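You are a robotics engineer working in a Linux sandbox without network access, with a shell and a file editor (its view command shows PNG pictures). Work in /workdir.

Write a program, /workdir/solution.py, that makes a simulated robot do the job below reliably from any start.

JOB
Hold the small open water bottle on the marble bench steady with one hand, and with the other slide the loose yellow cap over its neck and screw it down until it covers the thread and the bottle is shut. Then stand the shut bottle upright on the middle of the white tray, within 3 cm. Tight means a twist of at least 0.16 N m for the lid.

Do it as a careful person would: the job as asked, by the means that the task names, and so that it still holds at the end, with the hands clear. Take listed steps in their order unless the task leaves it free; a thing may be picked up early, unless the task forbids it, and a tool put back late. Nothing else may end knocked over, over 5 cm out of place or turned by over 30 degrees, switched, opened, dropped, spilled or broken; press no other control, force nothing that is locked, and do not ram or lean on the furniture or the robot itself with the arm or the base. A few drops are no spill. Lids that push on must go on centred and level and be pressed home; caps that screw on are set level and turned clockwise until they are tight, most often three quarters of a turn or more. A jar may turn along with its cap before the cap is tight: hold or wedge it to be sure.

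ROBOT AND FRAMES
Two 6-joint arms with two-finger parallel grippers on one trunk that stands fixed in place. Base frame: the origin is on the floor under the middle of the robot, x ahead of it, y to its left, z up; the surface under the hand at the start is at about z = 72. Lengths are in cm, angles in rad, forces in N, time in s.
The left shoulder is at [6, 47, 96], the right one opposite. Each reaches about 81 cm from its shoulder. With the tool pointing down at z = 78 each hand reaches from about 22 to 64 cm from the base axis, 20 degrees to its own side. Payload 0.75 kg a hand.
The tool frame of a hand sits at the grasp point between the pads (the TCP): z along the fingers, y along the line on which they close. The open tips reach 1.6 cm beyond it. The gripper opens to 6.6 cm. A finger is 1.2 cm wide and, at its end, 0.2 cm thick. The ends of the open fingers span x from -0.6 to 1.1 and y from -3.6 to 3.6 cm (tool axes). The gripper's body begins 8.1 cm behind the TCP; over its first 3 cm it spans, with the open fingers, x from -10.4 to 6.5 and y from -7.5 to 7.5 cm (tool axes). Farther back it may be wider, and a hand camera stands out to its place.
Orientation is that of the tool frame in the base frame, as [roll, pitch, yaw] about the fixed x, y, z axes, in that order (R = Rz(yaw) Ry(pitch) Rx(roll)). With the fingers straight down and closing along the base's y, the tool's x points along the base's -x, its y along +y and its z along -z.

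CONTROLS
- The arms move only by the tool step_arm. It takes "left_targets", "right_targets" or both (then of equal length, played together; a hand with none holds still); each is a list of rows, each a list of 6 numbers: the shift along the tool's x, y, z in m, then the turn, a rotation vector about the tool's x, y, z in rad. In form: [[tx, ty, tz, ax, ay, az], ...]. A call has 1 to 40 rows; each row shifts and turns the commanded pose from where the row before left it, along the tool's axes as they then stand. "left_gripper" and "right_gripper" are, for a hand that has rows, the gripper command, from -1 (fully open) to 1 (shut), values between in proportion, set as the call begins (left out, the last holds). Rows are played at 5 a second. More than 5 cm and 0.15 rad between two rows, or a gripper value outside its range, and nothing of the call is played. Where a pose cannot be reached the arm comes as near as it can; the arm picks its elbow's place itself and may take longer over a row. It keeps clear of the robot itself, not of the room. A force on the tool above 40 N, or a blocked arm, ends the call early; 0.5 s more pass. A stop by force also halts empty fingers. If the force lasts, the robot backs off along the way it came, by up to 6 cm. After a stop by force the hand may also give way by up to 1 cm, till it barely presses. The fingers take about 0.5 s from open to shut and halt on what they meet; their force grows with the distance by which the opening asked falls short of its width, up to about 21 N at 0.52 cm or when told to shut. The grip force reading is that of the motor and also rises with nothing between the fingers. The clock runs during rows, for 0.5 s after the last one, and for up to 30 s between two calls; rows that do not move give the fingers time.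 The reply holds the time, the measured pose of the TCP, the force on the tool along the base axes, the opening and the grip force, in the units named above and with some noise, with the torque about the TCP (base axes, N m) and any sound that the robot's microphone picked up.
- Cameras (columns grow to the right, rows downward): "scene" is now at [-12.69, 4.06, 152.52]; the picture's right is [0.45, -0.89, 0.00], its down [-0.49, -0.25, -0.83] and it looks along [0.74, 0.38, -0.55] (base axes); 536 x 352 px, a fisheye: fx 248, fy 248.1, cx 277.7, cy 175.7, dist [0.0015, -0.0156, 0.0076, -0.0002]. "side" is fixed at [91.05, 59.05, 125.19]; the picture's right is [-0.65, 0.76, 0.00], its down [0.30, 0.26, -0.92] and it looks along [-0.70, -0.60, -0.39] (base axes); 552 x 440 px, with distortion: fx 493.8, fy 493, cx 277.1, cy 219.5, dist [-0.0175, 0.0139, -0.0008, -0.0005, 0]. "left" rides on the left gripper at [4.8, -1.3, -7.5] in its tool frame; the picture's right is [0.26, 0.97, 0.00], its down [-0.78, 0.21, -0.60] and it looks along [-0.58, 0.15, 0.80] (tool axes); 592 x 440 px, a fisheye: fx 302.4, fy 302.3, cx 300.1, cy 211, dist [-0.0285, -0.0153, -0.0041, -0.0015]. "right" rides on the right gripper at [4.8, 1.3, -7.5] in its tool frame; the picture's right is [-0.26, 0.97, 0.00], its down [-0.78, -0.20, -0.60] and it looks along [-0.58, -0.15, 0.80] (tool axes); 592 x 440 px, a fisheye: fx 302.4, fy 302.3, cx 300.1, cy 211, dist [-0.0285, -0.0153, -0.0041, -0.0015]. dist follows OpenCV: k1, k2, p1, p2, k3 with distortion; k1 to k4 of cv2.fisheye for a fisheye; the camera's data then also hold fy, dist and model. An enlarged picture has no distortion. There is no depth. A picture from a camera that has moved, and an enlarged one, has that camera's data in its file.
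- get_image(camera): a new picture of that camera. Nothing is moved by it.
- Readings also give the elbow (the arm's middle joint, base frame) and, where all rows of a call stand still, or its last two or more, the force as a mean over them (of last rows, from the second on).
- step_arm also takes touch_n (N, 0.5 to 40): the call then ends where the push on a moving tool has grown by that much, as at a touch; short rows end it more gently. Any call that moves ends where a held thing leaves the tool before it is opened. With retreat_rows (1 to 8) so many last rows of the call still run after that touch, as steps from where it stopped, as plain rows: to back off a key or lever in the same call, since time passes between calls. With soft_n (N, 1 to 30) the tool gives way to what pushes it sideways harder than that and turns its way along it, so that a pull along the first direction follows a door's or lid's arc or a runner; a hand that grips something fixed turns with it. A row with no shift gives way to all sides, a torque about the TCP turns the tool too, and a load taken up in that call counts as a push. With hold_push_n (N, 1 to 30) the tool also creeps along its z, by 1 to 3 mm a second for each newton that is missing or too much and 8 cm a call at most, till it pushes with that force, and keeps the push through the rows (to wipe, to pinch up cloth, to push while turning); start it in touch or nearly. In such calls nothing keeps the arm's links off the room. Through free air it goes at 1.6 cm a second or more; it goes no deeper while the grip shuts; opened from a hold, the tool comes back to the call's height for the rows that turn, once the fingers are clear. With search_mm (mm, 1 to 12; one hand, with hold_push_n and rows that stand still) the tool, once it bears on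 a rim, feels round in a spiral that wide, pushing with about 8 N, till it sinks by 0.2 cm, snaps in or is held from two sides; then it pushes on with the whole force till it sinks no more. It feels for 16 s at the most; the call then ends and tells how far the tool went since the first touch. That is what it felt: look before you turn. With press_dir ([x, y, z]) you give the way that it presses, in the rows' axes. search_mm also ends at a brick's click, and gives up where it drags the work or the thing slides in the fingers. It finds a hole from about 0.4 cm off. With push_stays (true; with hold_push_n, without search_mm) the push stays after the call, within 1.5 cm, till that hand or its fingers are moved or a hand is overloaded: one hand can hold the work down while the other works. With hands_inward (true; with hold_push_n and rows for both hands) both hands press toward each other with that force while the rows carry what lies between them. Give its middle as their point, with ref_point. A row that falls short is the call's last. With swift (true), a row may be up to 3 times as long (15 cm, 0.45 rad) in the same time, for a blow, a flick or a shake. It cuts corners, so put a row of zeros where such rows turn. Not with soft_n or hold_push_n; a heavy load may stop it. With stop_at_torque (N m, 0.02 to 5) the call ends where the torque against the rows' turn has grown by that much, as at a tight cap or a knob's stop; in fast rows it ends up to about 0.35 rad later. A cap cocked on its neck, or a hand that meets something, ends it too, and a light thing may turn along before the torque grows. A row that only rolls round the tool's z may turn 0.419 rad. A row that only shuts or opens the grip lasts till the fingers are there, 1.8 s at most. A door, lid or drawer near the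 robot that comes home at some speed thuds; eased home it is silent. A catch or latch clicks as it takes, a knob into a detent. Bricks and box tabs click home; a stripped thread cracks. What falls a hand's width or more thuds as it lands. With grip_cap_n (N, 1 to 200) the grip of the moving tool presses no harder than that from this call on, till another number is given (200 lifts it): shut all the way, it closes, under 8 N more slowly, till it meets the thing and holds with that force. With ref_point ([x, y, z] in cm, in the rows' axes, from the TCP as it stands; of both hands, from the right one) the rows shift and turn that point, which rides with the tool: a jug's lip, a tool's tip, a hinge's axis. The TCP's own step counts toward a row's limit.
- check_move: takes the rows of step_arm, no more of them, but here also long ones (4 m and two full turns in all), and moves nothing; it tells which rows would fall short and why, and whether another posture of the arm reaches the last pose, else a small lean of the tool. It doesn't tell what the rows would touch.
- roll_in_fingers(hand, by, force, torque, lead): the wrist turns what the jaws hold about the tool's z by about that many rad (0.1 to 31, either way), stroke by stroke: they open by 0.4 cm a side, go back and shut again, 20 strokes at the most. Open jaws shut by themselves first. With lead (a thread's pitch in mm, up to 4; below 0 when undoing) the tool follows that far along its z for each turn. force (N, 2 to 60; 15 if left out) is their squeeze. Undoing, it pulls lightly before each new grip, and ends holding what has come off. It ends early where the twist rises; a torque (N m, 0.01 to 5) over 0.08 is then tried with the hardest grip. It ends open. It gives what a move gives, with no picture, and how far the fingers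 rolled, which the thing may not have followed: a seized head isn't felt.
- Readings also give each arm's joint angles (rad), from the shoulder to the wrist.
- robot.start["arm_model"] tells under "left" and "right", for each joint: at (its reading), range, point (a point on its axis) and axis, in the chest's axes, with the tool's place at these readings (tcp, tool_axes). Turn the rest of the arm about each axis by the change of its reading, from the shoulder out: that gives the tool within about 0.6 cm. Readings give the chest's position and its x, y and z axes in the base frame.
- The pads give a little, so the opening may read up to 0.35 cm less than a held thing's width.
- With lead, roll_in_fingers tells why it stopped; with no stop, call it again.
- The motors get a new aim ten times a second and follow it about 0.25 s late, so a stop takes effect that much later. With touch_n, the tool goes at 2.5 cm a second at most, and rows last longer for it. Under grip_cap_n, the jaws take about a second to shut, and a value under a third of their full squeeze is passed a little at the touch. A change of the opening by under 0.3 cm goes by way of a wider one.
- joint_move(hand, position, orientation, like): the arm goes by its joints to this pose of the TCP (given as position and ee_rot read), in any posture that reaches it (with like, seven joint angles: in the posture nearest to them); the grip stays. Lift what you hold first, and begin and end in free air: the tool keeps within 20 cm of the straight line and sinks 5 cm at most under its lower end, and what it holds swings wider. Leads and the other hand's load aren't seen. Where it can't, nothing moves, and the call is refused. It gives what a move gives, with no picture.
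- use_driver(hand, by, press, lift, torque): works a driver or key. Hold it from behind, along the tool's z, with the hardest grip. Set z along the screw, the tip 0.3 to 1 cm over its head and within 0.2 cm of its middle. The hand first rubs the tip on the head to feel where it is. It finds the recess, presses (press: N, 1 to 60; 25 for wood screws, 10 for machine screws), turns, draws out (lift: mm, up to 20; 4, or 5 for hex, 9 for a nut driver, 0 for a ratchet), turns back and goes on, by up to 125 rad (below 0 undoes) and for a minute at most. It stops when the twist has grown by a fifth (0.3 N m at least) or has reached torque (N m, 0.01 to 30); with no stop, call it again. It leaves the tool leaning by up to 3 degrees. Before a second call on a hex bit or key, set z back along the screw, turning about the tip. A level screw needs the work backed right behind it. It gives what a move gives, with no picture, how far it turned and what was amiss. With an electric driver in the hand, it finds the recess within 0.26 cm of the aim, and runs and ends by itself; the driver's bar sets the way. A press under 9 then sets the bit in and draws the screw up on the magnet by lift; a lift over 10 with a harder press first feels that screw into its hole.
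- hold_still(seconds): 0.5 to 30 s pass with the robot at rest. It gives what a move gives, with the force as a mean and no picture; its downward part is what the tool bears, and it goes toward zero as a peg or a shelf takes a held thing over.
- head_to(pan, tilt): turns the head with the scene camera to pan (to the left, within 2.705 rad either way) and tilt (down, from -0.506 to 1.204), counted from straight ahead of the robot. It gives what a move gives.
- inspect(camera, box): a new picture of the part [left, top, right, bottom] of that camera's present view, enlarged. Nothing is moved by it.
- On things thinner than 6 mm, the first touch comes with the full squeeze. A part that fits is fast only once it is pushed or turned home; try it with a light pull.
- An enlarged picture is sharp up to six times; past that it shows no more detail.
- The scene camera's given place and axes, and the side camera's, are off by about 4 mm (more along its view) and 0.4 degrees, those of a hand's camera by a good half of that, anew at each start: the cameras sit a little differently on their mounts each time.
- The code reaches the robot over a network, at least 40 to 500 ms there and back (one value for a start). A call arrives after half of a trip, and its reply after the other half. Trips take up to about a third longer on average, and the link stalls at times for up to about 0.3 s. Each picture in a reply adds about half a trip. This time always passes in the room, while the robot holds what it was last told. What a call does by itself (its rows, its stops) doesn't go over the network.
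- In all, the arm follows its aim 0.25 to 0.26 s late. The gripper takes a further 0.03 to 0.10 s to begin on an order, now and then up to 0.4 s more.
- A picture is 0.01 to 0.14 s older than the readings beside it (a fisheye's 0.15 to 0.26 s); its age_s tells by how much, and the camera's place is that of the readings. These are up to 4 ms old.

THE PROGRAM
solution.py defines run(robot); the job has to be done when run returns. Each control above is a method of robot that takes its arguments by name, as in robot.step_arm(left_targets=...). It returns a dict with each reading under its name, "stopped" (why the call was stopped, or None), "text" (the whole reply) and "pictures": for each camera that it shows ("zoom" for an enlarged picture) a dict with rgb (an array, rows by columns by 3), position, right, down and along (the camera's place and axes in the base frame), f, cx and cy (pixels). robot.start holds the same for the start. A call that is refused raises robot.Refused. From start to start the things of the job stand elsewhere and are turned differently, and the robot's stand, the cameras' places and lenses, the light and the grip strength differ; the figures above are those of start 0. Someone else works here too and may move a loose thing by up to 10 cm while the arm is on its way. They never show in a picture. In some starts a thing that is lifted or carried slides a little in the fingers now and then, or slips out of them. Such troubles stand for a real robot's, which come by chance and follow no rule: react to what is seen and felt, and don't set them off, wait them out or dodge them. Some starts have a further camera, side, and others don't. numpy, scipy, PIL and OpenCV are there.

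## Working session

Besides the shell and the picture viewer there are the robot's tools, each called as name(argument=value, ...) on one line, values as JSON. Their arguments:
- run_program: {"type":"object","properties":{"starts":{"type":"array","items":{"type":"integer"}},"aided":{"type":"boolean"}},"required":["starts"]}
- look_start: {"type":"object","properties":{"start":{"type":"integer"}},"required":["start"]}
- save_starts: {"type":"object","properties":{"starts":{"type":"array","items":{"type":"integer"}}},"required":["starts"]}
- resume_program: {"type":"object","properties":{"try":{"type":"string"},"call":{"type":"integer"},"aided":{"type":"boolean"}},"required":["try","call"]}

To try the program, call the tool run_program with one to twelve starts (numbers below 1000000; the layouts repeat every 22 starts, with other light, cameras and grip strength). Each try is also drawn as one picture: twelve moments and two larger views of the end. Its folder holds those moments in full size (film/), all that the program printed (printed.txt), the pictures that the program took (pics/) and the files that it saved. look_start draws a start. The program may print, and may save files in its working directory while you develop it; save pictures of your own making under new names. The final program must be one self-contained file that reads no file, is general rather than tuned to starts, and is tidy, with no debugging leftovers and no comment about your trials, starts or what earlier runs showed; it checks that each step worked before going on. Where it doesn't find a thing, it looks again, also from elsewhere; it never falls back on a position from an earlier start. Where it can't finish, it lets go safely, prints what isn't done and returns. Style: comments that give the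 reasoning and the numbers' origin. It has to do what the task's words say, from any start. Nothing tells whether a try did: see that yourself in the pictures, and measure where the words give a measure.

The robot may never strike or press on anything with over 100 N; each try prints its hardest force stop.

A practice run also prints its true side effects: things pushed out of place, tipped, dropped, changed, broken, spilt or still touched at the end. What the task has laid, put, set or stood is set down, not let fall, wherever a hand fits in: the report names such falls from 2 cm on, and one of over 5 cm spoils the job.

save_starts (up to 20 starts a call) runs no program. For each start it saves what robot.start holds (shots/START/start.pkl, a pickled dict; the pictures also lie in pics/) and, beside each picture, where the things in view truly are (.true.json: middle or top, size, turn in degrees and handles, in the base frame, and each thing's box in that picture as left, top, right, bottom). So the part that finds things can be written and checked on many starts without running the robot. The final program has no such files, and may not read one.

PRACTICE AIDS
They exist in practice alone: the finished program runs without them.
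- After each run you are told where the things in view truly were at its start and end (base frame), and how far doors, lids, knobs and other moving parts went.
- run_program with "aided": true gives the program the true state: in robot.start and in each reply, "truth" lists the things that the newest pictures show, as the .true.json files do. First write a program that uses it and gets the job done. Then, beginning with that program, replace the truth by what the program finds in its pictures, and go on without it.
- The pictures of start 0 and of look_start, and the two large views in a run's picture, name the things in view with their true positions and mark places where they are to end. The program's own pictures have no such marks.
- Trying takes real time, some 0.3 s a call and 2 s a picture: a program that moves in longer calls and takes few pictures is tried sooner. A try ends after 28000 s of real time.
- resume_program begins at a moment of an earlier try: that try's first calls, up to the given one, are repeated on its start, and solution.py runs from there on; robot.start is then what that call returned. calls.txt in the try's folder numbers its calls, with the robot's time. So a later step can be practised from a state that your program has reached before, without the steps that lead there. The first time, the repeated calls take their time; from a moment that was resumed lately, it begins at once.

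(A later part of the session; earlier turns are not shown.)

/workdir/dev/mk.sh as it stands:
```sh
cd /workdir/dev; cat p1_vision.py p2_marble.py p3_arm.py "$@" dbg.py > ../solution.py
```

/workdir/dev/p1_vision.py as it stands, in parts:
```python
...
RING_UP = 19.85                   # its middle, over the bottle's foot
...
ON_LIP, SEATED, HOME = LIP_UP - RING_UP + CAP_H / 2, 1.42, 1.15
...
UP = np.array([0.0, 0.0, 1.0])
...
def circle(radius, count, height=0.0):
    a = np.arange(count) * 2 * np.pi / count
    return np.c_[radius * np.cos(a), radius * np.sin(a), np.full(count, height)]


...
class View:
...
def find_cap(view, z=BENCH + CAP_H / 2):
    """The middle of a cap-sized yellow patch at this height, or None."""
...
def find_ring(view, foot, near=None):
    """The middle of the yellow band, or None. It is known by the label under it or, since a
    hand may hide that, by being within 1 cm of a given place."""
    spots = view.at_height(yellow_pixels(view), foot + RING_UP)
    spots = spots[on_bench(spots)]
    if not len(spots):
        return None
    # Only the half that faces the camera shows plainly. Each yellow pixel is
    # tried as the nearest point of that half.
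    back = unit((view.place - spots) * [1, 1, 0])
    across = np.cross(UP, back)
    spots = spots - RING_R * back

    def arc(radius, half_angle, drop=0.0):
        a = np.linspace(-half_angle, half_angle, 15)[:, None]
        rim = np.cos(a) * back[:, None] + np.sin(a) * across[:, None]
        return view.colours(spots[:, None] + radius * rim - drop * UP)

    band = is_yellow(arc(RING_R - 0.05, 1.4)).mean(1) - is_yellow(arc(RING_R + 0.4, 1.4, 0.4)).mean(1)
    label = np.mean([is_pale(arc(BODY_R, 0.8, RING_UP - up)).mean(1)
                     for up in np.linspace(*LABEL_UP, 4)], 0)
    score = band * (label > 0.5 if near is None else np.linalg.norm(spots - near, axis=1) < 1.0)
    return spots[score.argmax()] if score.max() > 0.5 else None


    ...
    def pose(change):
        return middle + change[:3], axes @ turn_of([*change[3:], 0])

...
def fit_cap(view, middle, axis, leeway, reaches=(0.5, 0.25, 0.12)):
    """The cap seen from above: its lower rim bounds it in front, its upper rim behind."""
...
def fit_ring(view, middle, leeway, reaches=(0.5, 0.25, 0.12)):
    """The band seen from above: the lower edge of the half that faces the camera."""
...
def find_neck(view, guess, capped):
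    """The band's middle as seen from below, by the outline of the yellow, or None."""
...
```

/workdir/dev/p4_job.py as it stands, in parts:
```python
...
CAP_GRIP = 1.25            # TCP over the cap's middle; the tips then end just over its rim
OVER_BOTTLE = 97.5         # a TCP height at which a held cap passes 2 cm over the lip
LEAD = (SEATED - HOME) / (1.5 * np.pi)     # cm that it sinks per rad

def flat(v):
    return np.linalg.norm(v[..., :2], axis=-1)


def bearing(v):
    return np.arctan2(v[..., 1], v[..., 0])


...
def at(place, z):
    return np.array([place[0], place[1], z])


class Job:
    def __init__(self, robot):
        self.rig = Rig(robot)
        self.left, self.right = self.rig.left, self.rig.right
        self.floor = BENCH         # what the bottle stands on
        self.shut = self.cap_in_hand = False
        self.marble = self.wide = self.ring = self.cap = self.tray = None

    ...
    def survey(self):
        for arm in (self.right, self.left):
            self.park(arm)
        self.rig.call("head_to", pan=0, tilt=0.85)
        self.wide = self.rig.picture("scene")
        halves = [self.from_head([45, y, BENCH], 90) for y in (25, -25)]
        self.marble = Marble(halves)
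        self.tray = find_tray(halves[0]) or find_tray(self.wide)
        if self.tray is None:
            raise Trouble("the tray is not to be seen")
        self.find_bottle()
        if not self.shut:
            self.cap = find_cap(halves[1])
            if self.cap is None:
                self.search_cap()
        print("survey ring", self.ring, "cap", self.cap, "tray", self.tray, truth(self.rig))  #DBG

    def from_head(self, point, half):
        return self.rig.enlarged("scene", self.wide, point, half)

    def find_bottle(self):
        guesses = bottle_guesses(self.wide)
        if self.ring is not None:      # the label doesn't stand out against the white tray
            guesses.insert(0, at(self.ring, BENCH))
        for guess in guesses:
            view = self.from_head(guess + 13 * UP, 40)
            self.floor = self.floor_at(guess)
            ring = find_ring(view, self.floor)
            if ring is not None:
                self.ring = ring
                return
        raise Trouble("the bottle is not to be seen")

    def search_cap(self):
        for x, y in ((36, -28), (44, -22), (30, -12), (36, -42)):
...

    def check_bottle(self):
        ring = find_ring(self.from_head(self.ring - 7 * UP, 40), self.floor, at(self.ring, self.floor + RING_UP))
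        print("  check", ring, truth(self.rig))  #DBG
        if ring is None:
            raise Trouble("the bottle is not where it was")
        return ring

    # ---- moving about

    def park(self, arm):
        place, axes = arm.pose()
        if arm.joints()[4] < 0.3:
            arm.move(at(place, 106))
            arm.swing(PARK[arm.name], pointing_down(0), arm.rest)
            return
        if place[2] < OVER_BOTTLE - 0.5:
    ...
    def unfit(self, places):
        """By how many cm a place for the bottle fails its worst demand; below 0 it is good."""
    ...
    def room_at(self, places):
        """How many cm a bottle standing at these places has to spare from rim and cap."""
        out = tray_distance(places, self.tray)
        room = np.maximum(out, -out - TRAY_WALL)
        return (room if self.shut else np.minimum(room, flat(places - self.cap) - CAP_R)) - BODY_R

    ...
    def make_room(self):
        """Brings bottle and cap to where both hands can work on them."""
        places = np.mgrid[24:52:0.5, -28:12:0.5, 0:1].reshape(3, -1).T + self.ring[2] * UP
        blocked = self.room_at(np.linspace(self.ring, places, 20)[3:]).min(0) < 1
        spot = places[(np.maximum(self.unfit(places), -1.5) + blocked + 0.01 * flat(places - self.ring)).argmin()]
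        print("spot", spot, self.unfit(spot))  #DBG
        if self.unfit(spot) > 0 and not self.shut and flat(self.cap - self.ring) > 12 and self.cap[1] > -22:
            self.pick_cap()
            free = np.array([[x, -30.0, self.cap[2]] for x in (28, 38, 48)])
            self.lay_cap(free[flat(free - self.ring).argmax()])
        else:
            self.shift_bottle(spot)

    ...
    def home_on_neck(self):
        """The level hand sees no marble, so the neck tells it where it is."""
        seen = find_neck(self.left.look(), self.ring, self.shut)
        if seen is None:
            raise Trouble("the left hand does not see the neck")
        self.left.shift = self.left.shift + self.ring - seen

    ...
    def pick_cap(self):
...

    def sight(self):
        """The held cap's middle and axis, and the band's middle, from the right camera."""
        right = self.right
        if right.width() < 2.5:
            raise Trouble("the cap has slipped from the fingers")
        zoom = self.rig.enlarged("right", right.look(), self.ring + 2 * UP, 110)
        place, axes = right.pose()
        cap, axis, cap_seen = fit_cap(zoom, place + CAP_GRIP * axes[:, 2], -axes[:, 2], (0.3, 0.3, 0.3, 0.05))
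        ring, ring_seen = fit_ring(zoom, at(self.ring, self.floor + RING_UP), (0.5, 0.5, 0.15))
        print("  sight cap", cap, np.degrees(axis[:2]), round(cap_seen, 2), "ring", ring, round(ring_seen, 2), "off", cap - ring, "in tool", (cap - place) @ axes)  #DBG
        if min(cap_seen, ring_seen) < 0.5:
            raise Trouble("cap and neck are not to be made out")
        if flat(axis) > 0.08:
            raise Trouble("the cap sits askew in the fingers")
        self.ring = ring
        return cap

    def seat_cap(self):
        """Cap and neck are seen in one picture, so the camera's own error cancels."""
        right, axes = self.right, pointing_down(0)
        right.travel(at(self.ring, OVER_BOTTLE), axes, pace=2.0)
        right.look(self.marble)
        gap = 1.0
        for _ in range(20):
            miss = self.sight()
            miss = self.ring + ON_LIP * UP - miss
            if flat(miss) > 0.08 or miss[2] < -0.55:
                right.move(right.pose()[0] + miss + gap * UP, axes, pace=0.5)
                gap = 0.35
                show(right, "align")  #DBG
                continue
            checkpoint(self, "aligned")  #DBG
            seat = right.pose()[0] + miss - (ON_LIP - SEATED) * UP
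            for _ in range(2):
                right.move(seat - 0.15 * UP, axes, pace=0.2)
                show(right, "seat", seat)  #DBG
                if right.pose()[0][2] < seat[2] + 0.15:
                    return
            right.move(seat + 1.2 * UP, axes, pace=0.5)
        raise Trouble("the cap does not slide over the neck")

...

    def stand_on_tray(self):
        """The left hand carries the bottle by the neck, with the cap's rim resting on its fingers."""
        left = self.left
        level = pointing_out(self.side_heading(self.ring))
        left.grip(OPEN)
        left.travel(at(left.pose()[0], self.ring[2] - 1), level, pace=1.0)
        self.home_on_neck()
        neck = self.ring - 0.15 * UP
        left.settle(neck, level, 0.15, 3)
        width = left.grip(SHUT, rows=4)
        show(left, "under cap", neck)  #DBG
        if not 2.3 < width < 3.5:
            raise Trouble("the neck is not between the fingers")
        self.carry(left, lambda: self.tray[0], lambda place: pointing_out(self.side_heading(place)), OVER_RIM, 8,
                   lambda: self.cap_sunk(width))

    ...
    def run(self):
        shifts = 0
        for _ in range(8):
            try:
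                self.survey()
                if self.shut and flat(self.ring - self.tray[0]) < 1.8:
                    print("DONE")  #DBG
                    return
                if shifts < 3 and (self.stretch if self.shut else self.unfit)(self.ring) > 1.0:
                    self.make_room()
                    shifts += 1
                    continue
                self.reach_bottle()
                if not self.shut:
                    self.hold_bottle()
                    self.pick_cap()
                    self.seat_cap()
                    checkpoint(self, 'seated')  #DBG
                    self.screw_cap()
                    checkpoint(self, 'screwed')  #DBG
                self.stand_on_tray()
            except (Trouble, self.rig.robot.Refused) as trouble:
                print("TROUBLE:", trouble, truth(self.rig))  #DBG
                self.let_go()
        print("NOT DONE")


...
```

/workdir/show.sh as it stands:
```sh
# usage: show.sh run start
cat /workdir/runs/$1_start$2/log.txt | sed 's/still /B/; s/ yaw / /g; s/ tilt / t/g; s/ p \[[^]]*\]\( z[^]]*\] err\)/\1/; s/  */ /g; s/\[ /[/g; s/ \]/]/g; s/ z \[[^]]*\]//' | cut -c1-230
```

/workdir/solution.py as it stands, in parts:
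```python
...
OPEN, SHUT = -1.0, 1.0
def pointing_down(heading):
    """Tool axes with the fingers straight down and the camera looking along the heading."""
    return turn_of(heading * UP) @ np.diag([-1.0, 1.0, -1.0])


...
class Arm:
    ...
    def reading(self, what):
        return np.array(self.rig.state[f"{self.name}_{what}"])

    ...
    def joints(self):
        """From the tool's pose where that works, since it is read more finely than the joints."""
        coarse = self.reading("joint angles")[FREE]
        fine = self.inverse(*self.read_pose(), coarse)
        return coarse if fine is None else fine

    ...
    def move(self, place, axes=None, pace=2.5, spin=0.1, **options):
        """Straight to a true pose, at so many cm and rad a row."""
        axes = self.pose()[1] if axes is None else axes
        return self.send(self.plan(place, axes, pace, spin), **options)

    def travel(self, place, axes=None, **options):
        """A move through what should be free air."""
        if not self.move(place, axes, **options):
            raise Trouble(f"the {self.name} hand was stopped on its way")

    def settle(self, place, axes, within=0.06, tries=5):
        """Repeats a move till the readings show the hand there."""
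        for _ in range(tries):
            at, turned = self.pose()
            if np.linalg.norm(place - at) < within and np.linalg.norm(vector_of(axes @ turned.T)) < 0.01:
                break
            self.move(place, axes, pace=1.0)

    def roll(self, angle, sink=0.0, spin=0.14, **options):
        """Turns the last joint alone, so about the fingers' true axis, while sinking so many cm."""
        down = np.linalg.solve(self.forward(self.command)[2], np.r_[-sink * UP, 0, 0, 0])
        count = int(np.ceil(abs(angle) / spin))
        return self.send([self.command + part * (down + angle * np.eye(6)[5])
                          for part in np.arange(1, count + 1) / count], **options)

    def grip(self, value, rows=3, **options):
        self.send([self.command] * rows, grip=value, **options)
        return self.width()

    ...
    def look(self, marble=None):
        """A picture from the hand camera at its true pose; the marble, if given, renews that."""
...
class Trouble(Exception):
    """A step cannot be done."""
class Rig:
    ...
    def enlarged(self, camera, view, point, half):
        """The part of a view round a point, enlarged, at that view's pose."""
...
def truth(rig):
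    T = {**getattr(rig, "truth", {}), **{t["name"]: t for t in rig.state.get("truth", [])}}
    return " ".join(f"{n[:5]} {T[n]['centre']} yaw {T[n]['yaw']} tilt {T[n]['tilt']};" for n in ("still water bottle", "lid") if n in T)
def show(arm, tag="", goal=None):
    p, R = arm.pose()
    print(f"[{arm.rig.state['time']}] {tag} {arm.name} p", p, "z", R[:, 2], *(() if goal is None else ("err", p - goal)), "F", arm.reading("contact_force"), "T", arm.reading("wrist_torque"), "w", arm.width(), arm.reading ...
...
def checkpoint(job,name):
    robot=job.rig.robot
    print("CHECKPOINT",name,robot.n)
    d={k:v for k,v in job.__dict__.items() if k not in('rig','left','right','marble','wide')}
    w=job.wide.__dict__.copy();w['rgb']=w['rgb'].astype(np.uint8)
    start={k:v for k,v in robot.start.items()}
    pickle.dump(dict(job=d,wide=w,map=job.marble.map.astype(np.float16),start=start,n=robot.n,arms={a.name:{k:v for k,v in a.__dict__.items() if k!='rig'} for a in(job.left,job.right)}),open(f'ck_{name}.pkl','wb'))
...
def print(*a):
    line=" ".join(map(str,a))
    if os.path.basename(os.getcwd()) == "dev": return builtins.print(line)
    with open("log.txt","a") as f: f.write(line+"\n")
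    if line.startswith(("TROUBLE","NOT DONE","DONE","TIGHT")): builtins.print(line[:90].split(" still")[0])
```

```bash
cd /workdir; python - <<'E'
s=open('dev/p4_job.py').read()
def rep(a,b,n=1):
    global s
    assert s.count(a)>=1,a
    s=s.replace(a,b)
rep("self.shut = self.cap_in_hand = False","self.capped = self.shut = self.cap_in_hand = False")
rep("        if not self.shut:\n            self.cap = find_cap(halves[1])","        if not self.capped:\n            self.cap = find_cap(halves[1])")
rep('''            if ring is not None:
                self.ring = ring
                return
''','''            if ring is not None:
                cap = find_cap(view, ring[2] + HOME)
                seen_on = cap is not None and flat(cap - ring) < 1.5
                self.ring, self.capped = at(cap, ring[2]) if seen_on else ring, seen_on or self.shut
                return
''')
a=s.index("    def check_bottle(self):");b=s.index("    # ---- moving about")
s=s[:a]+'''    def check_bottle(self):
        view = self.from_head(self.ring - 7 * UP, 40)
        seen = find_cap(view, self.ring[2] + HOME) if self.capped else find_ring(view, self.floor, self.ring)
        print("  check", seen, truth(self.rig))  #DBG
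        if seen is None or flat(seen - self.ring) > 1.2:
            raise Trouble("the bottle is not where it was")
        return at(seen, self.floor + RING_UP)

'''+s[b:]
rep("        if not self.shut:\n            left_hand","        if not self.capped:\n            left_hand")
rep("return (room if self.shut else","return (room if self.capped else")
rep("if self.unfit(spot) > 0 and not self.shut and","if self.unfit(spot) > 0 and not self.capped and")
rep("find_neck(self.left.look(), self.ring, self.shut)","find_neck(self.left.look(), self.ring, self.capped)")
a=s.index("    def sight(self):");b=s.index("    def stand_on_tray(self):")
s=s[:a]+'''    def sight(self):
        """The middle and axis of the cap at the right hand's fingers. Renews the band's place."""
        right = self.right
        if right.width() < 2.5:
            raise Trouble("the cap has slipped from the fingers")
        zoom = self.rig.enlarged("right", right.look(), self.ring + 2 * UP, 110)
        place, axes = right.pose()
        cap, axis, cap_seen = fit_cap(zoom, place + CAP_GRIP * axes[:, 2], -axes[:, 2], (0.3, 0.3, 0.3, 0.05))
        # A wider search would catch the cap's edge, so it starts from several places instead.
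        guesses = at(self.ring, self.floor + RING_UP) + np.r_[circle(0, 1), circle(0.6, 6)]
        ring, ring_seen = max((fit_ring(zoom, guess, (0.5, 0.5, 0.15)) for guess in guesses), key=lambda fit: fit[1])
        print("  sight cap", cap, np.degrees(axis[:2]), round(cap_seen, 2), "ring", ring, round(ring_seen, 2), "off", cap - ring, "in tool", (cap - place) @ axes, truth(self.rig))  #DBG
        if min(cap_seen, ring_seen) < 0.5:
            raise Trouble("cap and neck are not to be made out")
        self.ring = ring
        return cap, axis

    def wind_back(self):
        """Turns the wrist back as far as it goes, and gives its upright axes there."""
        right = self.right
        right.roll(-WIND - right.joints()[5], spin=0.3)
        right.look(self.marble)
        return pointing_down(bearing(-right.pose()[1][:, 0]))

    def seat_cap(self):
        """Cap and neck are seen in one picture, so the camera's own error cancels."""
        right = self.right
        right.travel(at(self.ring, OVER_BOTTLE), pointing_down(0), pace=2.0)
        right.look(self.marble)
        axes = self.wind_back()
        right.settle(at(self.ring, OVER_BOTTLE) - 0.3 * axes[:, 0], axes, 0.25, 3)
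        gap = 1.0
        for _ in range(20):
            cap, axis = self.sight()
            if flat(axis) > 0.08:
                raise Trouble("the cap sits askew in the fingers")
            miss = self.ring + ON_LIP * UP - cap
            if flat(miss) > 0.08 or miss[2] < -0.55:
                right.move(right.pose()[0] + miss + gap * UP, axes, pace=0.5)
                gap = 0.35
                show(right, "align")  #DBG
                continue
            checkpoint(self, "aligned")  #DBG
            seat = right.pose()[0] + miss - (ON_LIP - SEATED) * UP
            for _ in range(2):
                right.move(seat - 0.15 * UP, axes, pace=0.2)
                show(right, "seat", seat)  #DBG
                if right.pose()[0][2] < seat[2] + 0.15:
                    self.capped, self.cap_in_hand = True, False
                    return
            right.move(seat + 1.2 * UP, axes, pace=0.5)
        raise Trouble("the cap does not slide over the neck")

    def regrip(self):
        """Grips the cap anew where it sits on the neck, with the wrist wound back."""
        right = self.right
        right.grip(OPEN)
        axes = self.wind_back()
        for _ in range(2):
            cap = find_cap(right.look(), self.floor + RING_UP + (SEATED + HOME) / 2)
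            if cap is None or flat(cap - self.ring) > 1.5:
                raise Trouble("the cap is not on the neck")
            right.settle(cap + CAP_GRIP * UP, axes, 0.12, 3)
        width = right.grip(SHUT, rows=4)
        show(right, "regrip", cap + CAP_GRIP * UP)  #DBG
        if not 2.7 < width < 3.3:
            raise Trouble("the cap is not between the fingers")

    def turn_cap(self, loose):
        """Turns the cap clockwise till it is tight; it should run loose for so many rad.
        Returns how far it was turned."""
        right = self.right
        turned, free, firm_from = 0.0, [], None
        while turned < 13:
            before = right.joints()[5]
            if before > WIND:
                self.regrip()
                continue
            twist = right.reading("wrist_torque")[2] - min(np.median(free or [0.1]), 0.15)
            if turned < loose - 0.1:
                angle, spin = min(2.9 - before, loose - turned, 1.2), 0.12
            else:
                angle, spin = (0.25, 0.085) if twist < 0.1 else (0.06, 0.03)
            right.roll(angle, angle * LEAD, spin, stop_at_torque=0.3)
            turned += right.joints()[5] - before
            torque = right.reading("wrist_torque")[2]
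            show(right, f"turned {turned:.2f} L {self.left.reading('wrist_torque')[2]}")  #DBG
            if turned < loose + 0.1:
                free.append(torque)
            twist = torque - min(np.median(free or [0.1]), 0.15)
            firm_from = None if twist < 0.18 else firm_from or turned
            if twist > 0.33 or (firm_from and turned - firm_from > 0.4):
                print("TIGHT after", round(turned, 2), "twist", twist)  #DBG
                return turned
        raise Trouble("the cap does not catch")

    def screw_cap(self):
        right = self.right
        if self.capped:
            right.travel(at(self.ring, OVER_BOTTLE), pointing_down(0), pace=2.0)
            right.look(self.marble)
            self.regrip()
            self.turn_cap(0)
        else:
            self.pick_cap()
            self.seat_cap()
            checkpoint(self, 'seated')  #DBG
            turned = self.turn_cap(3.6)
            if turned < 3.6:
                right.roll(-turned - 0.2, -turned * LEAD)
                self.capped, self.cap_in_hand = False, True
                raise Trouble("the cap jammed before it was down")
        self.shut = True
        right.grip(OPEN)
        try: right.look(self.marble); self.sight()  #DBG
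        except Trouble: pass  #DBG
        self.park(right)

'''+s[b:]
rep('''                    self.pick_cap()
                    self.seat_cap()
                    checkpoint(self, 'seated')  #DBG
                    self.screw_cap()
''','''                    self.screw_cap()
''')
rep("LEAD = (","WIND = 2.7                 # the wrist is used this far each way; its stops are at 3.05\nLEAD = (")
open('dev/p4_job.py','w').write(s)
s=open('dev/p1_vision.py').read()
rep("np.linalg.norm(spots - near, axis=1) < 1.0","np.linalg.norm((spots - near)[:, :2], axis=1) < 1.0")
open('dev/p1_vision.py','w').write(s)
E
sh dev/mk.sh p4_job.py; python -c "import ast;ast.parse(open('/workdir/solution.py').read())"
```

```text
(no output)
```

run_program(starts=[11,12,13,14,15,16,17,18,19,20,21], aided=true)

```text
start 11: the program ran to its end; ended at 259 s after 158 calls; force stops 0; side effects: none; picture: runs/027_start11/film.png
truly, at the start (base frame, cm): still water bottle middle [41.7, -10.2, 82.6], turned 142.0 degrees; white tray middle [47.3, 15.4, 72.9], turned 1.0 degrees; lid middle [44.0, -20.0, 72.6], turned -90.0 degrees; flask lid middle [77.5, -0.9, 101.2], turned -87.0 degrees
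truly, at the end (base frame, cm): still water bottle middle [46.6, 15.2, 83.0], turned 166.0 degrees; white tray middle [47.3, 15.4, 72.9], turned 1.0 degrees; lid middle [46.6, 15.2, 93.4], turned -176.0 degrees
truly, parts that move: top chest drawer slides from 0 (shut) to 343 (open) mm: 0 at the start, 0 to 0 on the way, 0 at the end; left low cupboard door turns from 0 (shut) to 108 (open) degrees: 0 at the start, 0 to 0 on the way, 0 at the end
TIGHT after 4.99 twist 0.49999999999999994
DONE

start 12: the program ran to its end; ended at 173 s after 138 calls; force stops 0; side effects: none; picture: runs/027_start12/film.png
truly, at the start (base frame, cm): still water bottle middle [39.3, -10.0, 82.6], turned 106.0 degrees; white tray middle [43.1, 12.7, 72.9], turned 111.0 degrees; lid middle [39.0, -20.0, 72.6], turned -90.0 degrees; flask lid middle [72.5, -0.9, 101.2], turned -87.0 degrees
truly, at the end (base frame, cm): still water bottle middle [42.4, 12.4, 83.0], turned 151.0 degrees; white tray middle [43.1, 12.7, 72.9], turned 111.0 degrees; lid middle [42.4, 12.4, 93.4], turned -155.0 degrees
TIGHT after 4.74 twist 0.52
DONE

start 13: the program ran to its end; ended at 231 s after 150 calls; force stops 0; side effects: none; picture: runs/027_start13/film.png
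truly, at the start (base frame, cm): still water bottle middle [56.5, -10.8, 82.6], turned -90.0 degrees; white tray middle [33.2, 16.0, 72.9], turned -79.0 degrees; lid middle [39.0, -25.0, 72.6], turned -90.0 degrees; flask lid middle [72.5, -5.9, 101.2], turned -87.0 degrees; steel flask middle [72.6, -7.4, 86.6], turned -87.0 degrees
truly, at the end (base frame, cm): still water bottle middle [33.6, 16.0, 83.0], turned -89.0 degrees; white tray middle [33.2, 16.0, 72.9], turned -79.0 degrees; lid middle [33.6, 16.0, 93.4], turned -157.0 degrees
TIGHT after 4.63 twist 0.35
DONE

start 14: the program ran to its end; ended at 273 s after 192 calls; force stops 0; side effects: none; picture: runs/027_start14/film.png
truly, at the start (base frame, cm): still water bottle middle [51.1, -7.0, 82.6], turned 1.0 degrees; white tray middle [34.6, 16.5, 72.9], turned -46.0 degrees; lid middle [39.0, -15.0, 72.6], turned -90.0 degrees
truly, at the end (base frame, cm): still water bottle middle [35.8, 16.5, 83.0], turned 1.0 degrees; white tray middle [34.6, 16.5, 72.9], turned -46.0 degrees; lid middle [35.8, 16.5, 93.4], turned -126.0 degrees
TIGHT after 5.06 twist 0.33999999999999997
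DONE

start 15: the program ran to its end; ended at 193 s after 132 calls; force stops 0; side effects: none; picture: runs/027_start15/film.png
truly, at the start (base frame, cm): still water bottle middle [40.4, -8.8, 82.6], turned -38.0 degrees; white tray middle [42.2, 18.0, 72.9], turned -24.0 degrees; lid middle [39.0, -20.0, 72.6], turned -90.0 degrees; flask lid middle [72.5, -0.9, 101.2], turned -87.0 degrees
truly, at the end (base frame, cm): still water bottle middle [42.1, 16.6, 83.0], turned -12.0 degrees; white tray middle [42.2, 18.0, 72.9], turned -24.0 degrees; lid middle [42.1, 16.6, 93.4], turned -142.0 degrees
TIGHT after 4.72 twist 0.5900000000000001
DONE

start 16: the program ran to its end; ended at 188 s after 136 calls; force stops 0; side effects: none; picture: runs/027_start16/film.png
truly, at the start (base frame, cm): still water bottle middle [35.2, -12.2, 82.6], turned 30.0 degrees; white tray middle [41.9, 13.0, 72.9], turned 72.0 degrees; lid middle [39.0, -20.0, 72.6], turned -90.0 degrees; flask lid middle [72.5, -0.9, 101.2], turned -87.0 degrees; steel flask middle [72.6, -2.4, 86.6], turned -87.0 degrees
truly, at the end (base frame, cm): still water bottle middle [42.7, 12.8, 83.0], turned 64.0 degrees; white tray middle [41.9, 13.0, 72.9], turned 72.0 degrees; lid middle [42.7, 12.8, 93.4], turned -150.0 degrees
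TIGHT after 4.74 twist 0.44999999999999996
DONE

start 17: the program ran to its end; ended at 177 s after 143 calls; force stops 0; side effects: none; picture: runs/027_start17/film.png
truly, at the start (base frame, cm): still water bottle middle [51.8, -14.9, 82.6], turned -43.0 degrees; white tray middle [46.7, 12.7, 72.9], turned 66.0 degrees; lid middle [44.0, -25.0, 72.6], turned -90.0 degrees
truly, at the end (base frame, cm): still water bottle middle [46.1, 13.5, 83.0], turned -13.0 degrees; white tray middle [46.7, 12.7, 72.9], turned 66.0 degrees; lid middle [46.1, 13.5, 93.4], turned -156.0 degrees
truly, parts that move: top chest drawer slides from 0 (shut) to 343 (open) mm: 0 at the start, 0 to 0 on the way, 0 at the end; left low cupboard door turns from 0 (shut) to 108 (open) degrees: 0 at the start, 0 to 0 on the way, 0 at the end
TIGHT after 4.73 twist 0.6499999999999999
DONE

start 18: the program ran to its end; ended at 187 s after 143 calls; force stops 0; side effects: none; picture: runs/027_start18/film.png
truly, at the start (base frame, cm): still water bottle middle [26.4, -16.4, 82.6], turned -117.0 degrees; white tray middle [34.1, 8.4, 72.9], turned 165.0 degrees; lid middle [39.0, -20.0, 72.6], turned -90.0 degrees; flask lid middle [72.5, -0.9, 101.2], turned -87.0 degrees
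truly, at the end (base frame, cm): still water bottle middle [34.2, 7.8, 83.0], turned -101.0 degrees; white tray middle [34.1, 8.4, 72.9], turned 165.0 degrees; lid middle [34.2, 7.8, 93.4], turned -159.0 degrees
truly, parts that move: left low cupboard door turns from 0 (shut) to 108 (open) degrees: 0 at the start, 0 to 0 on the way, 0 at the end
TIGHT after 4.75 twist 0.48000000000000004
DONE

start 19: the program ran to its end; ended at 221 s after 179 calls; force stops 0; side effects: none; picture: runs/027_start19/film.png
truly, at the start (base frame, cm): still water bottle middle [49.7, -10.1, 82.6], turned -68.0 degrees; white tray middle [35.5, 23.2, 72.9], turned 60.0 degrees; lid middle [39.0, -25.0, 72.6], turned -90.0 degrees; flask lid middle [72.5, -5.9, 101.2], turned -87.0 degrees; steel flask middle [72.6, -7.4, 86.6], turned -87.0 degrees
truly, at the end (base frame, cm): still water bottle middle [35.7, 23.4, 83.0], turned -39.0 degrees; white tray middle [35.5, 23.2, 72.9], turned 60.0 degrees; lid middle [35.7, 23.4, 93.4], turned -126.0 degrees
TIGHT after 4.75 twist 0.48000000000000004
DONE

start 20: the program ran to its end; ended at 472 s after 425 calls; force stops 0; side effects: none; picture: runs/027_start20/film.png
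truly, at the start (base frame, cm): still water bottle middle [32.1, -10.4, 82.6], turned -167.0 degrees; white tray middle [40.7, 28.4, 72.9], turned 5.0 degrees; lid middle [39.0, -15.0, 72.6], turned -90.0 degrees; flask lid middle [72.5, 4.1, 101.2], turned -87.0 degrees; steel flask middle [72.6, 2.6, 86.6], turned -87.0 degrees
truly, at the end (base frame, cm): still water bottle middle [39.5, 28.4, 83.0], turned -116.0 degrees; white tray middle [40.7, 28.4, 72.9], turned 5.0 degrees; lid middle [39.5, 28.5, 93.4], turned -144.0 degrees
TROUBLE: the right hand was stopped on its way
TROUBLE: the cap does not slide over the neck
TROUBLE: the cap does not slide over the neck
TIGHT after 4.79 twist 0.75
DONE

start 21: the program crashed; ended at 185 s after 142 calls; force stops 0; side effects: water bottle is still touched; water bottle/cap is still touched; picture: runs/027_start21/film.png
truly, at the start (base frame, cm): still water bottle middle [39.2, -9.1, 82.6], turned -125.0 degrees; white tray middle [34.1, 17.5, 72.9], turned 155.0 degrees; lid middle [39.0, -20.0, 72.6], turned -90.0 degrees; flask lid middle [72.5, -0.9, 101.2], turned -87.0 degrees
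truly, at the end (base frame, cm): still water bottle middle [36.0, -6.5, 82.7], turned -122.0 degrees; white tray middle [34.1, 17.5, 72.9], turned 155.0 degrees; lid middle [20.4, -12.4, 96.3], turned 105.0 degrees; steel flask middle [72.6, -2.5, 86.6], turned -87.0 degrees; flask lid middle [72.5, -0.9, 101.2], turned -87.0 degrees
truly, parts that move: left low cupboard door turns from 0 (shut) to 108 (open) degrees: 0 at the start, 0 to 0 on the way, 0 at the end
TROUBLE: the cap does not slide over the neck
Traceback (most recent call last):
  File "solution.py", line 1113, in run
    self.screw_cap()
    ~~~~~~~~~~~~~~^^
  File "solution.py", line 1053, in screw_cap
    self.seat_cap()
    ~~~~~~~~~~~~~^^
  File "solution.py", line 999, in seat_cap
    raise Trouble("the cap does not slide over the neck")
<run_path>.Trouble: the cap does not slide over the neck

During handling of the above exception, another exception occurred:

Traceback (most recent call last):
  File "solution.py", line 1124, in run
    Job(robot).run()
    ~~~~~~~~~~~~~~^^
  File "solution.py", line 1118, in run
    self.let_go()
    ~~~~~~~~~~~^^
  File "solution.py", line 800, in let_go
    self.lay_cap(self.cap)
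    ~~~~~~~~~~~~^^^^^^^^^^
  File "solution.py", line 940, in lay_cap
    right.move(at(place, OVER_BOTTLE), axes)
    ~~~~~~~~~~^^^^^^^^^^^^^^^^^^^^^^^^^^^^^^
  File "solution.py", line 532, in move
    return self.send(self.plan(place, axes, pace, spin), **options)
                     ~~~~~~~~~^^^^^^^^^^^^^^^^^^^^^^^^^
  File "solution.py", line 502, in plan
    raise Trouble(f"the {self.name} hand cannot reach {np.round(place)}")
<run_path>.Trouble: the right hand cannot reach [ 40. -21.  98.]
```

```bash
cd /workdir; sh show.sh 027 21 | sed -n '/held left/,$p' | sed 's/ T \[[^]]*\]//' | cut -c1-230 | head -50
```

```text
[89.0] held left err [-0. -0.13 0.17] F [-2.9 10. 8.8] w 5.78 32.7 B[36.0, -6.4, 82.7] -121.0 t0; lid [39.0, -20.0, 72.6] -90.0 t0;
 check [36.82 -6.7 91.85] B[36.0, -6.4, 82.7] -121.0 t0; lid [39.0, -20.0, 72.6] -90.0 t0;
 look right True (318, 333) shift [0.7 -0.82 0.44] twist [-1.88 0.4 -1.86]
 cap [39.65 -20.62 72.65]
 look right True (212, 229) shift [0.66 -0.79 0.33] twist [-1.71 0.68 -1.6]
 cap [39.66 -20.62 72.65]
 look right True (163, 175) shift [0.62 -0.75 0.29] twist [-1.6 0.75 -1.56]
 cap [39.68 -20.6 72.65]
[108.2] at cap right err [-0.07 -0.03 -0.02] F [9.6 9.9 -8.3] w 6.57 0.1 B[36.0, -6.5, 82.7] -121.0 t0; lid [39.0, -20.0, 72.6] -90.0 t0;
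[110.3] cap right err [-0.05 -0.08 0.] F [7.4 5.9 -2.] w 3.0 33.2 B[36.0, -6.5, 82.7] -121.0 t0; lid [39.0, -20.1, 72.8] -89.0 t1;
 look right True (340, 359) shift [0.76 -0.64 0.56] twist [-1.92 -0.09 -2.35]
 look right True (145, 156) shift [0.96 -0.66 0.71] twist [-1.35 -0.09 -2.29]
 sight cap [36.47 -6.86 96.26] [0.17 0.01] 0.89 ring [36.24 -6.98 91.89] 0.73 off [0.24 0.11 4.37] in tool [-0.08 0.01 1.16] B[36.0, -6.5, 82.7] -121.0 t0; lid [36.0, -6.5, 95.9] 105.0 t0;
[127.8] align right p [36.32 -6.89 96.28] F [14.1 19.7 2.3] w 3.0 33.2 B[36.0, -6.5, 82.7] -121.0 t0; lid [35.8, -6.6, 94.7] 105.0 t0;
 sight cap [36.28 -6.96 95.13] [0.07 -0.15] 0.82 ring [36.25 -6.97 91.88] 0.67 off [0.02 0.01 3.26] in tool [-0.07 0.04 1.15] B[36.0, -6.5, 82.7] -121.0 t0; lid [35.8, -6.6, 94.7] 105.0 t0;
[130.8] align right p [36.24 -6.93 95.49] F [4.1 3.6 6.] w 3.0 32.6 B[36.0, -6.5, 82.7] -121.0 t0; lid [35.7, -6.6, 94.0] 105.0 t0;
 sight cap [36.23 -7.02 94.35] [-0.18 -0.21] 0.84 ring [35.54 -7.16 91.9] 0.72 off [0.69 0.14 2.44] in tool [-0.05 0.08 1.15] B[36.0, -6.5, 82.7] -121.0 t0; lid [35.7, -6.6, 94.0] 105.0 t0;
[133.8] align right p [35.56 -7.12 95.5] F [14. 17.5 2.9] w 3.0 33.0 B[36.0, -6.5, 82.7] -121.0 t0; lid [35.1, -6.8, 94.0] 105.0 t0;
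 sight cap [35.52 -7.2 94.39] [-0.22 -0.28] 0.82 ring [34.83 -7.37 91.9] 0.77 off [0.7 0.16 2.49] in tool [-0.07 0.06 1.11] B[36.0, -6.5, 82.7] -121.0 t0; lid [35.1, -6.8, 94.0] 105.0 t0;
[136.9] align right p [34.8 -7.3 95.51] F [9.4 12.7 -0.8] w 3.0 33.3 B[36.0, -6.5, 82.7] -121.0 t0; lid [34.3, -7.0, 94.0] 104.0 t0;
 sight cap [34.77 -7.4 94.34] [-0.37 -0.49] 0.85 ring [34.1 -7.53 91.91] 0.78 off [0.67 0.13 2.43] in tool [-0.08 0.07 1.17] B[36.0, -6.5, 82.7] -121.0 t0; lid [34.3, -7.0, 94.0] 104.0 t0;
[140.0] align right p [33.93 -7.55 95.49] F [11.8 16.3 0.4] w 3.0 33.2 B[36.0, -6.5, 82.7] -121.0 t0; lid [33.4, -7.3, 94.0] 104.0 t0;
 sight cap [33.88 -7.66 94.37] [0.11 -0.22] 0.84 ring [33.19 -7.83 91.9] 0.77 off [0.7 0.16 2.47] in tool [-0.09 0.08 1.12] B[36.0, -6.5, 82.7] -121.0 t0; lid [33.4, -7.3, 94.0] 104.0 t0;
[142.8] align right p [32.99 -7.93 95.36] F [12.5 17.8 1.8] w 3.0 32.6 B[36.0, -6.5, 82.7] -121.0 t0; lid [32.5, -7.7, 93.8] 104.0 t1;
 sight cap [32.96 -8.05 94.24] [0.29 0.23] 0.81 ring [32.28 -8.23 91.89] 0.75 off [0.68 0.18 2.35] in tool [-0.07 0.08 1.12] B[36.0, -6.5, 82.7] -121.0 t0; lid [32.5, -7.7, 93.8] 104.0 t1;
[145.7] align right p [32.22 -8.19 95.32] F [12.4 16.5 1.3] w 3.0 33.4 B[36.0, -6.5, 82.7] -121.0 t0; lid [31.8, -7.9, 93.8] 105.0 t0;
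 sight cap [32.17 -8.29 94.22] [0.08 -0.22] 0.81 ring [31.5 -8.45 91.88] 0.63 off [0.67 0.16 2.34] in tool [-0.09 0.06 1.1] B[36.0, -6.5, 82.7] -121.0 t0; lid [31.8, -7.9, 93.8] 105.0 t0;
[148.6] align right p [31.44 -8.49 95.39] F [11.9 16.9 2.4] w 3.0 32.5 B[36.0, -6.5, 82.7] -121.0 t0; lid [31.0, -8.2, 93.9] 105.0 t0;
 sight cap [31.4 -8.58 94.27] [-0.07 -0.24] 0.81 ring [30.72 -8.75 91.88] 0.65 off [0.68 0.17 2.39] in tool [-0.07 0.06 1.12] B[36.0, -6.5, 82.7] -121.0 t0; lid [31.0, -8.2, 93.9] 105.0 t0;
[151.4] align right p [30.66 -8.77 95.37] F [11. 15.8 1.4] w 3.0 33.0 B[36.0, -6.5, 82.7] -121.0 t0; lid [30.2, -8.5, 93.8] 105.0 t0;
 sight cap [30.6 -8.84 94.26] [-0.05 -0.29] 0.81 ring [29.92 -9. 91.89] 0.63 off [0.68 0.16 2.37] in tool [-0.08 0.03 1.12] B[36.0, -6.5, 82.7] -121.0 t0; lid [30.2, -8.5, 93.8] 105.0 t0;
[154.4] align right p [29.84 -9.05 95.46] F [10.5 16.5 0.7] w 3.0 33.4 B[36.0, -6.5, 82.7] -121.0 t0; lid [29.4, -8.8, 93.9] 105.0 t0;
 sight cap [29.79 -9.13 94.32] [-0.07 -0.25] 0.76 ring [29.1 -9.3 91.89] 0.7 off [0.69 0.18 2.43] in tool [-0.08 0.04 1.14] B[36.0, -6.5, 82.7] -121.0 t0; lid [29.4, -8.8, 93.9] 105.0 t0;
[157.4] align right p [29.02 -9.26 95.53] F [10.5 16.4 0.5] w 3.0 32.8 B[36.0, -6.5, 82.7] -121.0 t0; lid [28.6, -9.0, 94.0] 105.0 t0;
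 sight cap [29. -9.34 94.4] [-0.13 -0.37] 0.76 ring [28.28 -9.51 91.9] 0.73 off [0.71 0.17 2.5] in tool [-0.06 0.06 1.13] B[36.0, -6.5, 82.7] -121.0 t0; lid [28.6, -9.0, 94.0] 105.0 t0;
[160.2] align right p [28.18 -9.62 95.54] F [9.9 15.5 0.7] w 3.0 32.5 B[36.0, -6.5, 82.7] -122.0 t0; lid [27.8, -9.4, 94.0] 105.0 t0;
 sight cap [28.15 -9.72 94.4] [0.04 -0.65] 0.77 ring [27.44 -9.89 91.91] 0.75 off [0.71 0.17 2.5] in tool [-0.07 0.08 1.14] B[36.0, -6.5, 82.7] -122.0 t0; lid [27.8, -9.4, 94.0] 105.0 t0;
[163.1] align right p [27.27 -9.97 95.59] F [5.4 9.3 -2.6] w 3.0 32.7 B[36.0, -6.5, 82.7] -122.0 t0; lid [26.9, -9.7, 94.0] 105.0 t0;
 sight cap [27.25 -10.03 94.45] [-0.22 -0.55] 0.77 ring [26.54 -10.18 91.9] 0.73 off [0.72 0.15 2.54] in tool [-0.04 0.05 1.15] B[36.0, -6.5, 82.7] -122.0 t0; lid [26.9, -9.7, 94.0] 105.0 t0;
[165.9] align right p [26.44 -10.3 95.56] F [10.1 15.4 0.4] w 3.0 32.5 B[36.0, -6.5, 82.7] -122.0 t0; lid [26.1, -10.0, 94.0] 105.0 t0;
 sight cap [26.44 -10.38 94.44] [-0.09 -0.38] 0.76 ring [25.75 -10.53 91.92] 0.72 off [0.69 0.15 2.52] in tool [-0.04 0.07 1.13] B[36.0, -6.5, 82.7] -122.0 t0; lid [26.1, -10.0, 94.0] 105.0 t0;
[168.8] align right p [25.55 -10.58 95.61] F [8.4 14. 1.1] w 3.0 32.7 B[36.0, -6.5, 82.7] -122.0 t0; lid [25.1, -10.3, 94.1] 105.0 t0;
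 sight cap [25.49 -10.63 94.45] [-0.15 -0.4] 0.79 ring [24.77 -10.79 91.91] 0.73 off [0.72 0.15 2.54] in tool [-0.08 0.02 1.16] B[36.0, -6.5, 82.7] -122.0 t0; lid [25.1, -10.3, 94.1] 105.0 t0;
[171.6] align right p [24.5 -10.88 95.63] F [9.7 14. 1.3] w 3.0 32.8 B[36.0, -6.5, 82.7] -122.0 t0; lid [24.1, -10.6, 94.1] 105.0 t0;
 sight cap [24.48 -10.97 94.48] [-0.15 -0.53] 0.82 ring [23.75 -11.12 91.91] 0.68 off [0.73 0.14 2.58] in tool [-0.06 0.08 1.15] B[36.0, -6.5, 82.7] -122.0 t0; lid [24.1, -10.6, 94.1] 105.0 t0;
[174.4] align right p [23.51 -11.17 95.69] F [7.9 14.8 1.] w 3.0 32.6 B[36.0, -6.5, 82.7] -122.0 t0; lid [23.2, -10.9, 94.1] 105.0 t0;
 sight cap [23.47 -11.24 94.53] [-0.07 -0.56] 0.81 ring [22.73 -11.43 91.9] 0.6 off [0.74 0.19 2.63] in tool [-0.07 0.05 1.16] B[36.0, -6.5, 82.7] -122.0 t0; lid [23.2, -10.9, 94.1] 105.0 t0;
[177.2] align right p [22.58 -11.71 95.65] F [6.7 14.8 0.2] w 3.0 33.2 B[36.0, -6.5, 82.7] -122.0 t0; lid [22.2, -11.4, 94.1] 105.0 t0;
 sight cap [22.54 -11.75 94.53] [-0.11 -0.54] 0.84 ring [21.8 -11.94 91.9] 0.63 off [0.75 0.18 2.63] in tool [-0.06 0.02 1.12] B[36.0, -6.5, 82.7] -122.0 t0; lid [22.2, -11.4, 94.1] 105.0 t0;
[180.1] align right p [21.71 -12.09 95.68] F [6.2 14.2 0.6] w 3.0 32.9 B[36.0, -6.5, 82.7] -122.0 t0; lid [21.4, -11.9, 94.1] 105.0 t1;
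```

```bash
cd /workdir; sh show.sh 027 20 | sed 's/ T \[[^]]*\]//' | grep -v "neck score\|check" | cut -c1-250 | head -60
```

```text
 tips 0.942 [-0.04 0.06 0.24]
 tips 0.794 [-0.4 0. 0.5]
 look right True (399, 415) shift [0.08 0.61 0.2] twist [2.3 0.16 -3.82]
survey ring [32.76 -10.14 91.85] cap [39.56 -14.5 72.65] tray (array([41.5, 29. , 73.9]), np.float64(0.05235987755982989)) B[32.1, -10.4, 82.6] -167.0 t0; lid [39.0, -15.0, 72.6] -90.0 t0;
spot [30.5 -3.5 91.85] -1.5
 look right True (404, 460) shift [0.12 0.41 0.36] twist [2.78 1.93 -3.46]
 look right True (368, 416) shift [0.27 0.43 0.4] twist [2.73 1.86 -3.78]
 ring by hand [32.67 -9.79 91.85] 0.8666666666666667
 look right True (258, 288) shift [0.4 0.38 0.33] twist [2.6 1.86 -3.93]
 ring by hand [32.8 -9.77 91.85] 1.0
[23.4] neck right err [-0.08 0.19 0.11] F [-1.4 -1.2 -3.2] w 2.54 33.6 B[32.1, -10.4, 82.7] -167.0 t0; lid [39.0, -15.0, 72.6] -90.0 t0;
 look right True (236, 263) shift [0.41 0.4 0.37] twist [2.58 1.88 -3.94]
 ring by hand [32.71 -9.77 91.84] 0.9833333333333333
 look right True (237, 273) shift [0.3 0.32 -0.07] twist [2.12 2.21 -3.87]
[25.2] carry sunk -0.44 right err [0.02 -0.06 -0.99] F [0.1 2.1 -11.1] w 2.6 0.8 B[32.0, -10.5, 82.7] -167.0 t0; lid [39.0, -15.0, 72.6] -90.0 t0;
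 >> stopped in row 1 (right hand): the held thing left the tool; the commanded pose is now the measured one ["right joints allow a turn about the tool's z of: [3.142, -2.967]", 'stopped in row 1 (right hand): the held thing left t
 from [0.95 0.11 1.98 -0.01 0.52 -0.08] cmds [0.96 0.06 1.98 -0.03 0.5 -0.05] [0.96 0.06 1.98 -0.03 0.5 -0.05] [0.96 0.06 1.98 -0.03 0.5 -0.05] now [0.95 0.09 1.97 -0. 0.52 -0.08]
TROUBLE: the right hand was stopped on its way B[31.6, -10.8, 82.7] -168.0 t2; lid [39.0, -15.0, 72.6] -90.0 t0;
 look right True (385, 408) shift [0.03 0.58 0.17] twist [2.45 0.2 -3.73]
survey ring [32.58 -10.48 91.85] cap [39.55 -14.54 72.65] tray (array([41.5, 29. , 73.9]), np.float64(0.05235987755982989)) B[31.9, -10.7, 82.6] -168.0 t0; lid [39.0, -15.0, 72.6] -90.0 t0;
spot [30.5 -3.5 91.85] -1.5
 look right True (402, 453) shift [0.14 0.4 0.38] twist [2.79 1.92 -3.45]
 look right True (374, 415) shift [0.26 0.36 0.33] twist [2.58 2. -3.73]
 ring by hand [32.49 -10.13 91.85] 0.8666666666666667
 look right True (267, 291) shift [0.44 0.35 0.35] twist [2.6 1.88 -3.91]
 ring by hand [32.61 -10.08 91.85] 1.0
[49.9] neck right err [0.07 0.09 -0.06] F [2.1 4. -1.3] w 2.57 32.8 B[31.9, -10.7, 82.7] -168.0 t1; lid [39.0, -15.0, 72.6] -90.0 t0;
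 look right True (243, 260) shift [0.44 0.36 0.36] twist [2.61 1.84 -3.88]
 ring by hand [32.69 -10.18 91.84] 0.9666666666666667
 look right True (246, 272) shift [0.39 0.38 0.27] twist [2.6 1.81 -3.85]
[51.8] carry sunk -0.05 right err [-0.08 -0.02 -0.74] F [0.6 3. -15.3] w 2.57 32.9 B[31.8, -10.9, 83.4] -168.0 t1; lid [39.0, -15.0, 72.6] -90.0 t0;
 look right True (240, 261) shift [0.38 0.35 0.34] twist [2.66 1.84 -3.84]
[53.4] carry sunk -0.00 right err [-0.07 -0.04 0.18] F [8.4 14. -7.6] w 2.57 33.2 B[31.9, -10.7, 84.2] -168.0 t1; lid [39.0, -15.0, 72.6] -90.0 t0;
 look right True (217, 236) shift [0.38 0.4 0.35] twist [2.62 1.99 -3.8]
[55.4] carry sunk -0.01 right err [-0.03 -0.15 0.32] F [-7.4 -14. -5.9] w 2.57 33.0 B[31.2, -8.5, 84.4] -166.0 t1; lid [39.0, -15.0, 72.6] -90.0 t0;
 look right True (216, 230) shift [0.44 0.4 0.35] twist [2.47 2.02 -3.78]
[57.4] carry sunk 0.03 right err [0.15 0.19 -0.11] F [-8.6 -14.2 -5.4] w 2.57 32.7 B[30.4, -5.8, 83.9] -163.0 t1; lid [39.0, -15.0, 72.6] -90.0 t0;
 look right True (212, 231) shift [0.41 0.41 0.41] twist [2.46 2.19 -3.74]
[59.2] carry sunk 0.00 right err [0.04 0.1 0.03] F [-6.6 -14.8 -5.9] w 2.57 32.3 B[29.8, -4.2, 84.1] -161.0 t1; lid [39.0, -15.0, 72.6] -90.0 t0;
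[62.3] lower right err [-0.01 -0.02 0.31] F [-1. -3.4 -1.1] w 2.57 32.9 B[29.8, -4.3, 82.9] -162.0 t1; lid [39.0, -15.0, 72.6] -90.0 t0;
[63.7] lower right err [-0.04 0.15 0.06] F [0.7 2.3 7.5] w 2.57 33.2 B[29.7, -4.2, 82.7] -161.0 t1; lid [39.0, -15.0, 72.6] -90.0 t0;
[65.1] lower right err [0.02 0.25 0.05] F [0.1 2.1 10.1] w 2.57 32.9 B[29.8, -4.2, 82.7] -161.0 t1; lid [39.0, -15.0, 72.6] -90.0 t0;
[66.5] lower right err [0.09 0.21 0.06] F [-1.7 0. 8.9] w 2.57 33.2 B[29.8, -4.2, 82.7] -162.0 t1; lid [39.0, -15.0, 72.6] -90.0 t0;
[68.2] released right err [0.06 -0.09 -0.6] F [-0.1 1.1 3.3] w 6.57 0.1 B[29.6, -4.3, 82.6] -162.0 t0; lid [39.0, -15.0, 72.6] -90.0 t0;
survey ring [30.28 -3.94 91.85] cap [39.47 -14.57 72.65] tray (array([41.5, 29. , 73.9]), np.float64(0.05235987755982989)) B[29.6, -4.3, 82.6] -162.0 t0; lid [39.0, -15.0, 72.6] -90.0 t0;
 swing left asked [0.73 -0.02 2.33 -1. -0.9 0.68] got [0.73 -0.03 0. 2.33 -1. -0.89 0.67] place [28.77 8.97 104.] [28.87 9.04 103.89]
 look left True (285, 304) shift [-0.13 0.11 -0.16] twist [1.57 -3.17 -3.72]
[95.0] body left err [0.29 0.05 0.01] F [-5.2 7.8 9.9] w 6.6 0.1 B[29.6, -4.3, 82.6] -162.0 t0; lid [39.0, -15.0, 72.6] -90.0 t0;
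[96.8] held left err [0.27 -0.03 0.01] F [-2.5 5.2 7.9] w 5.89 32.4 B[29.7, -4.3, 82.7] -161.0 t0; lid [39.0, -15.0, 72.6] -90.0 t0;
 look right True (342, 378) shift [0.3 0.61 0.23] twist [2.04 0.65 -4.26]
 cap [39.6 -14.52 72.65]
 look right True (231, 264) shift [0.36 0.64 0.19] twist [1.74 0.5 -4.64]
 cap [39.58 -14.52 72.65]
 look right True (181, 203) shift [0.42 0.63 0.15] twist [1.65 0.45 -4.74]
 cap [39.6 -14.5 72.65]
[112.0] at cap right err [0. 0.01 -0.13] F [10.2 9.5 -7.] w 6.57 0.0 B[29.7, -4.3, 82.7] -162.0 t0; lid [39.0, -15.0, 72.6] -90.0 t0;
[113.8] cap right err [-0.02 0.01 -0.12] F [8.1 7.2 -0.9] w 2.98 32.8 B[29.7, -4.3, 82.7] -162.0 t0; lid [39.1, -15.1, 72.7] -90.0 t0;
 look right True (283, 309) shift [0.14 0.65 0.53] twist [2.14 1.41 -3.47]
 look right True (177, 185) shift [0.35 0.5 0.53] twist [2.29 1.37 -3.96]
 sight cap [30.35 -3.93 96.19] [-0.14 -0.45] 0.81 ring [30.13 -4.02 91.89] 0.83 off [0.22 0.1 4.29] in tool [-0.01 -0.02 1.18] B[29.7, -4.4, 82.7] -162.0 t0; lid [29.8, -4.3, 95.9] 81.0 t1;
```

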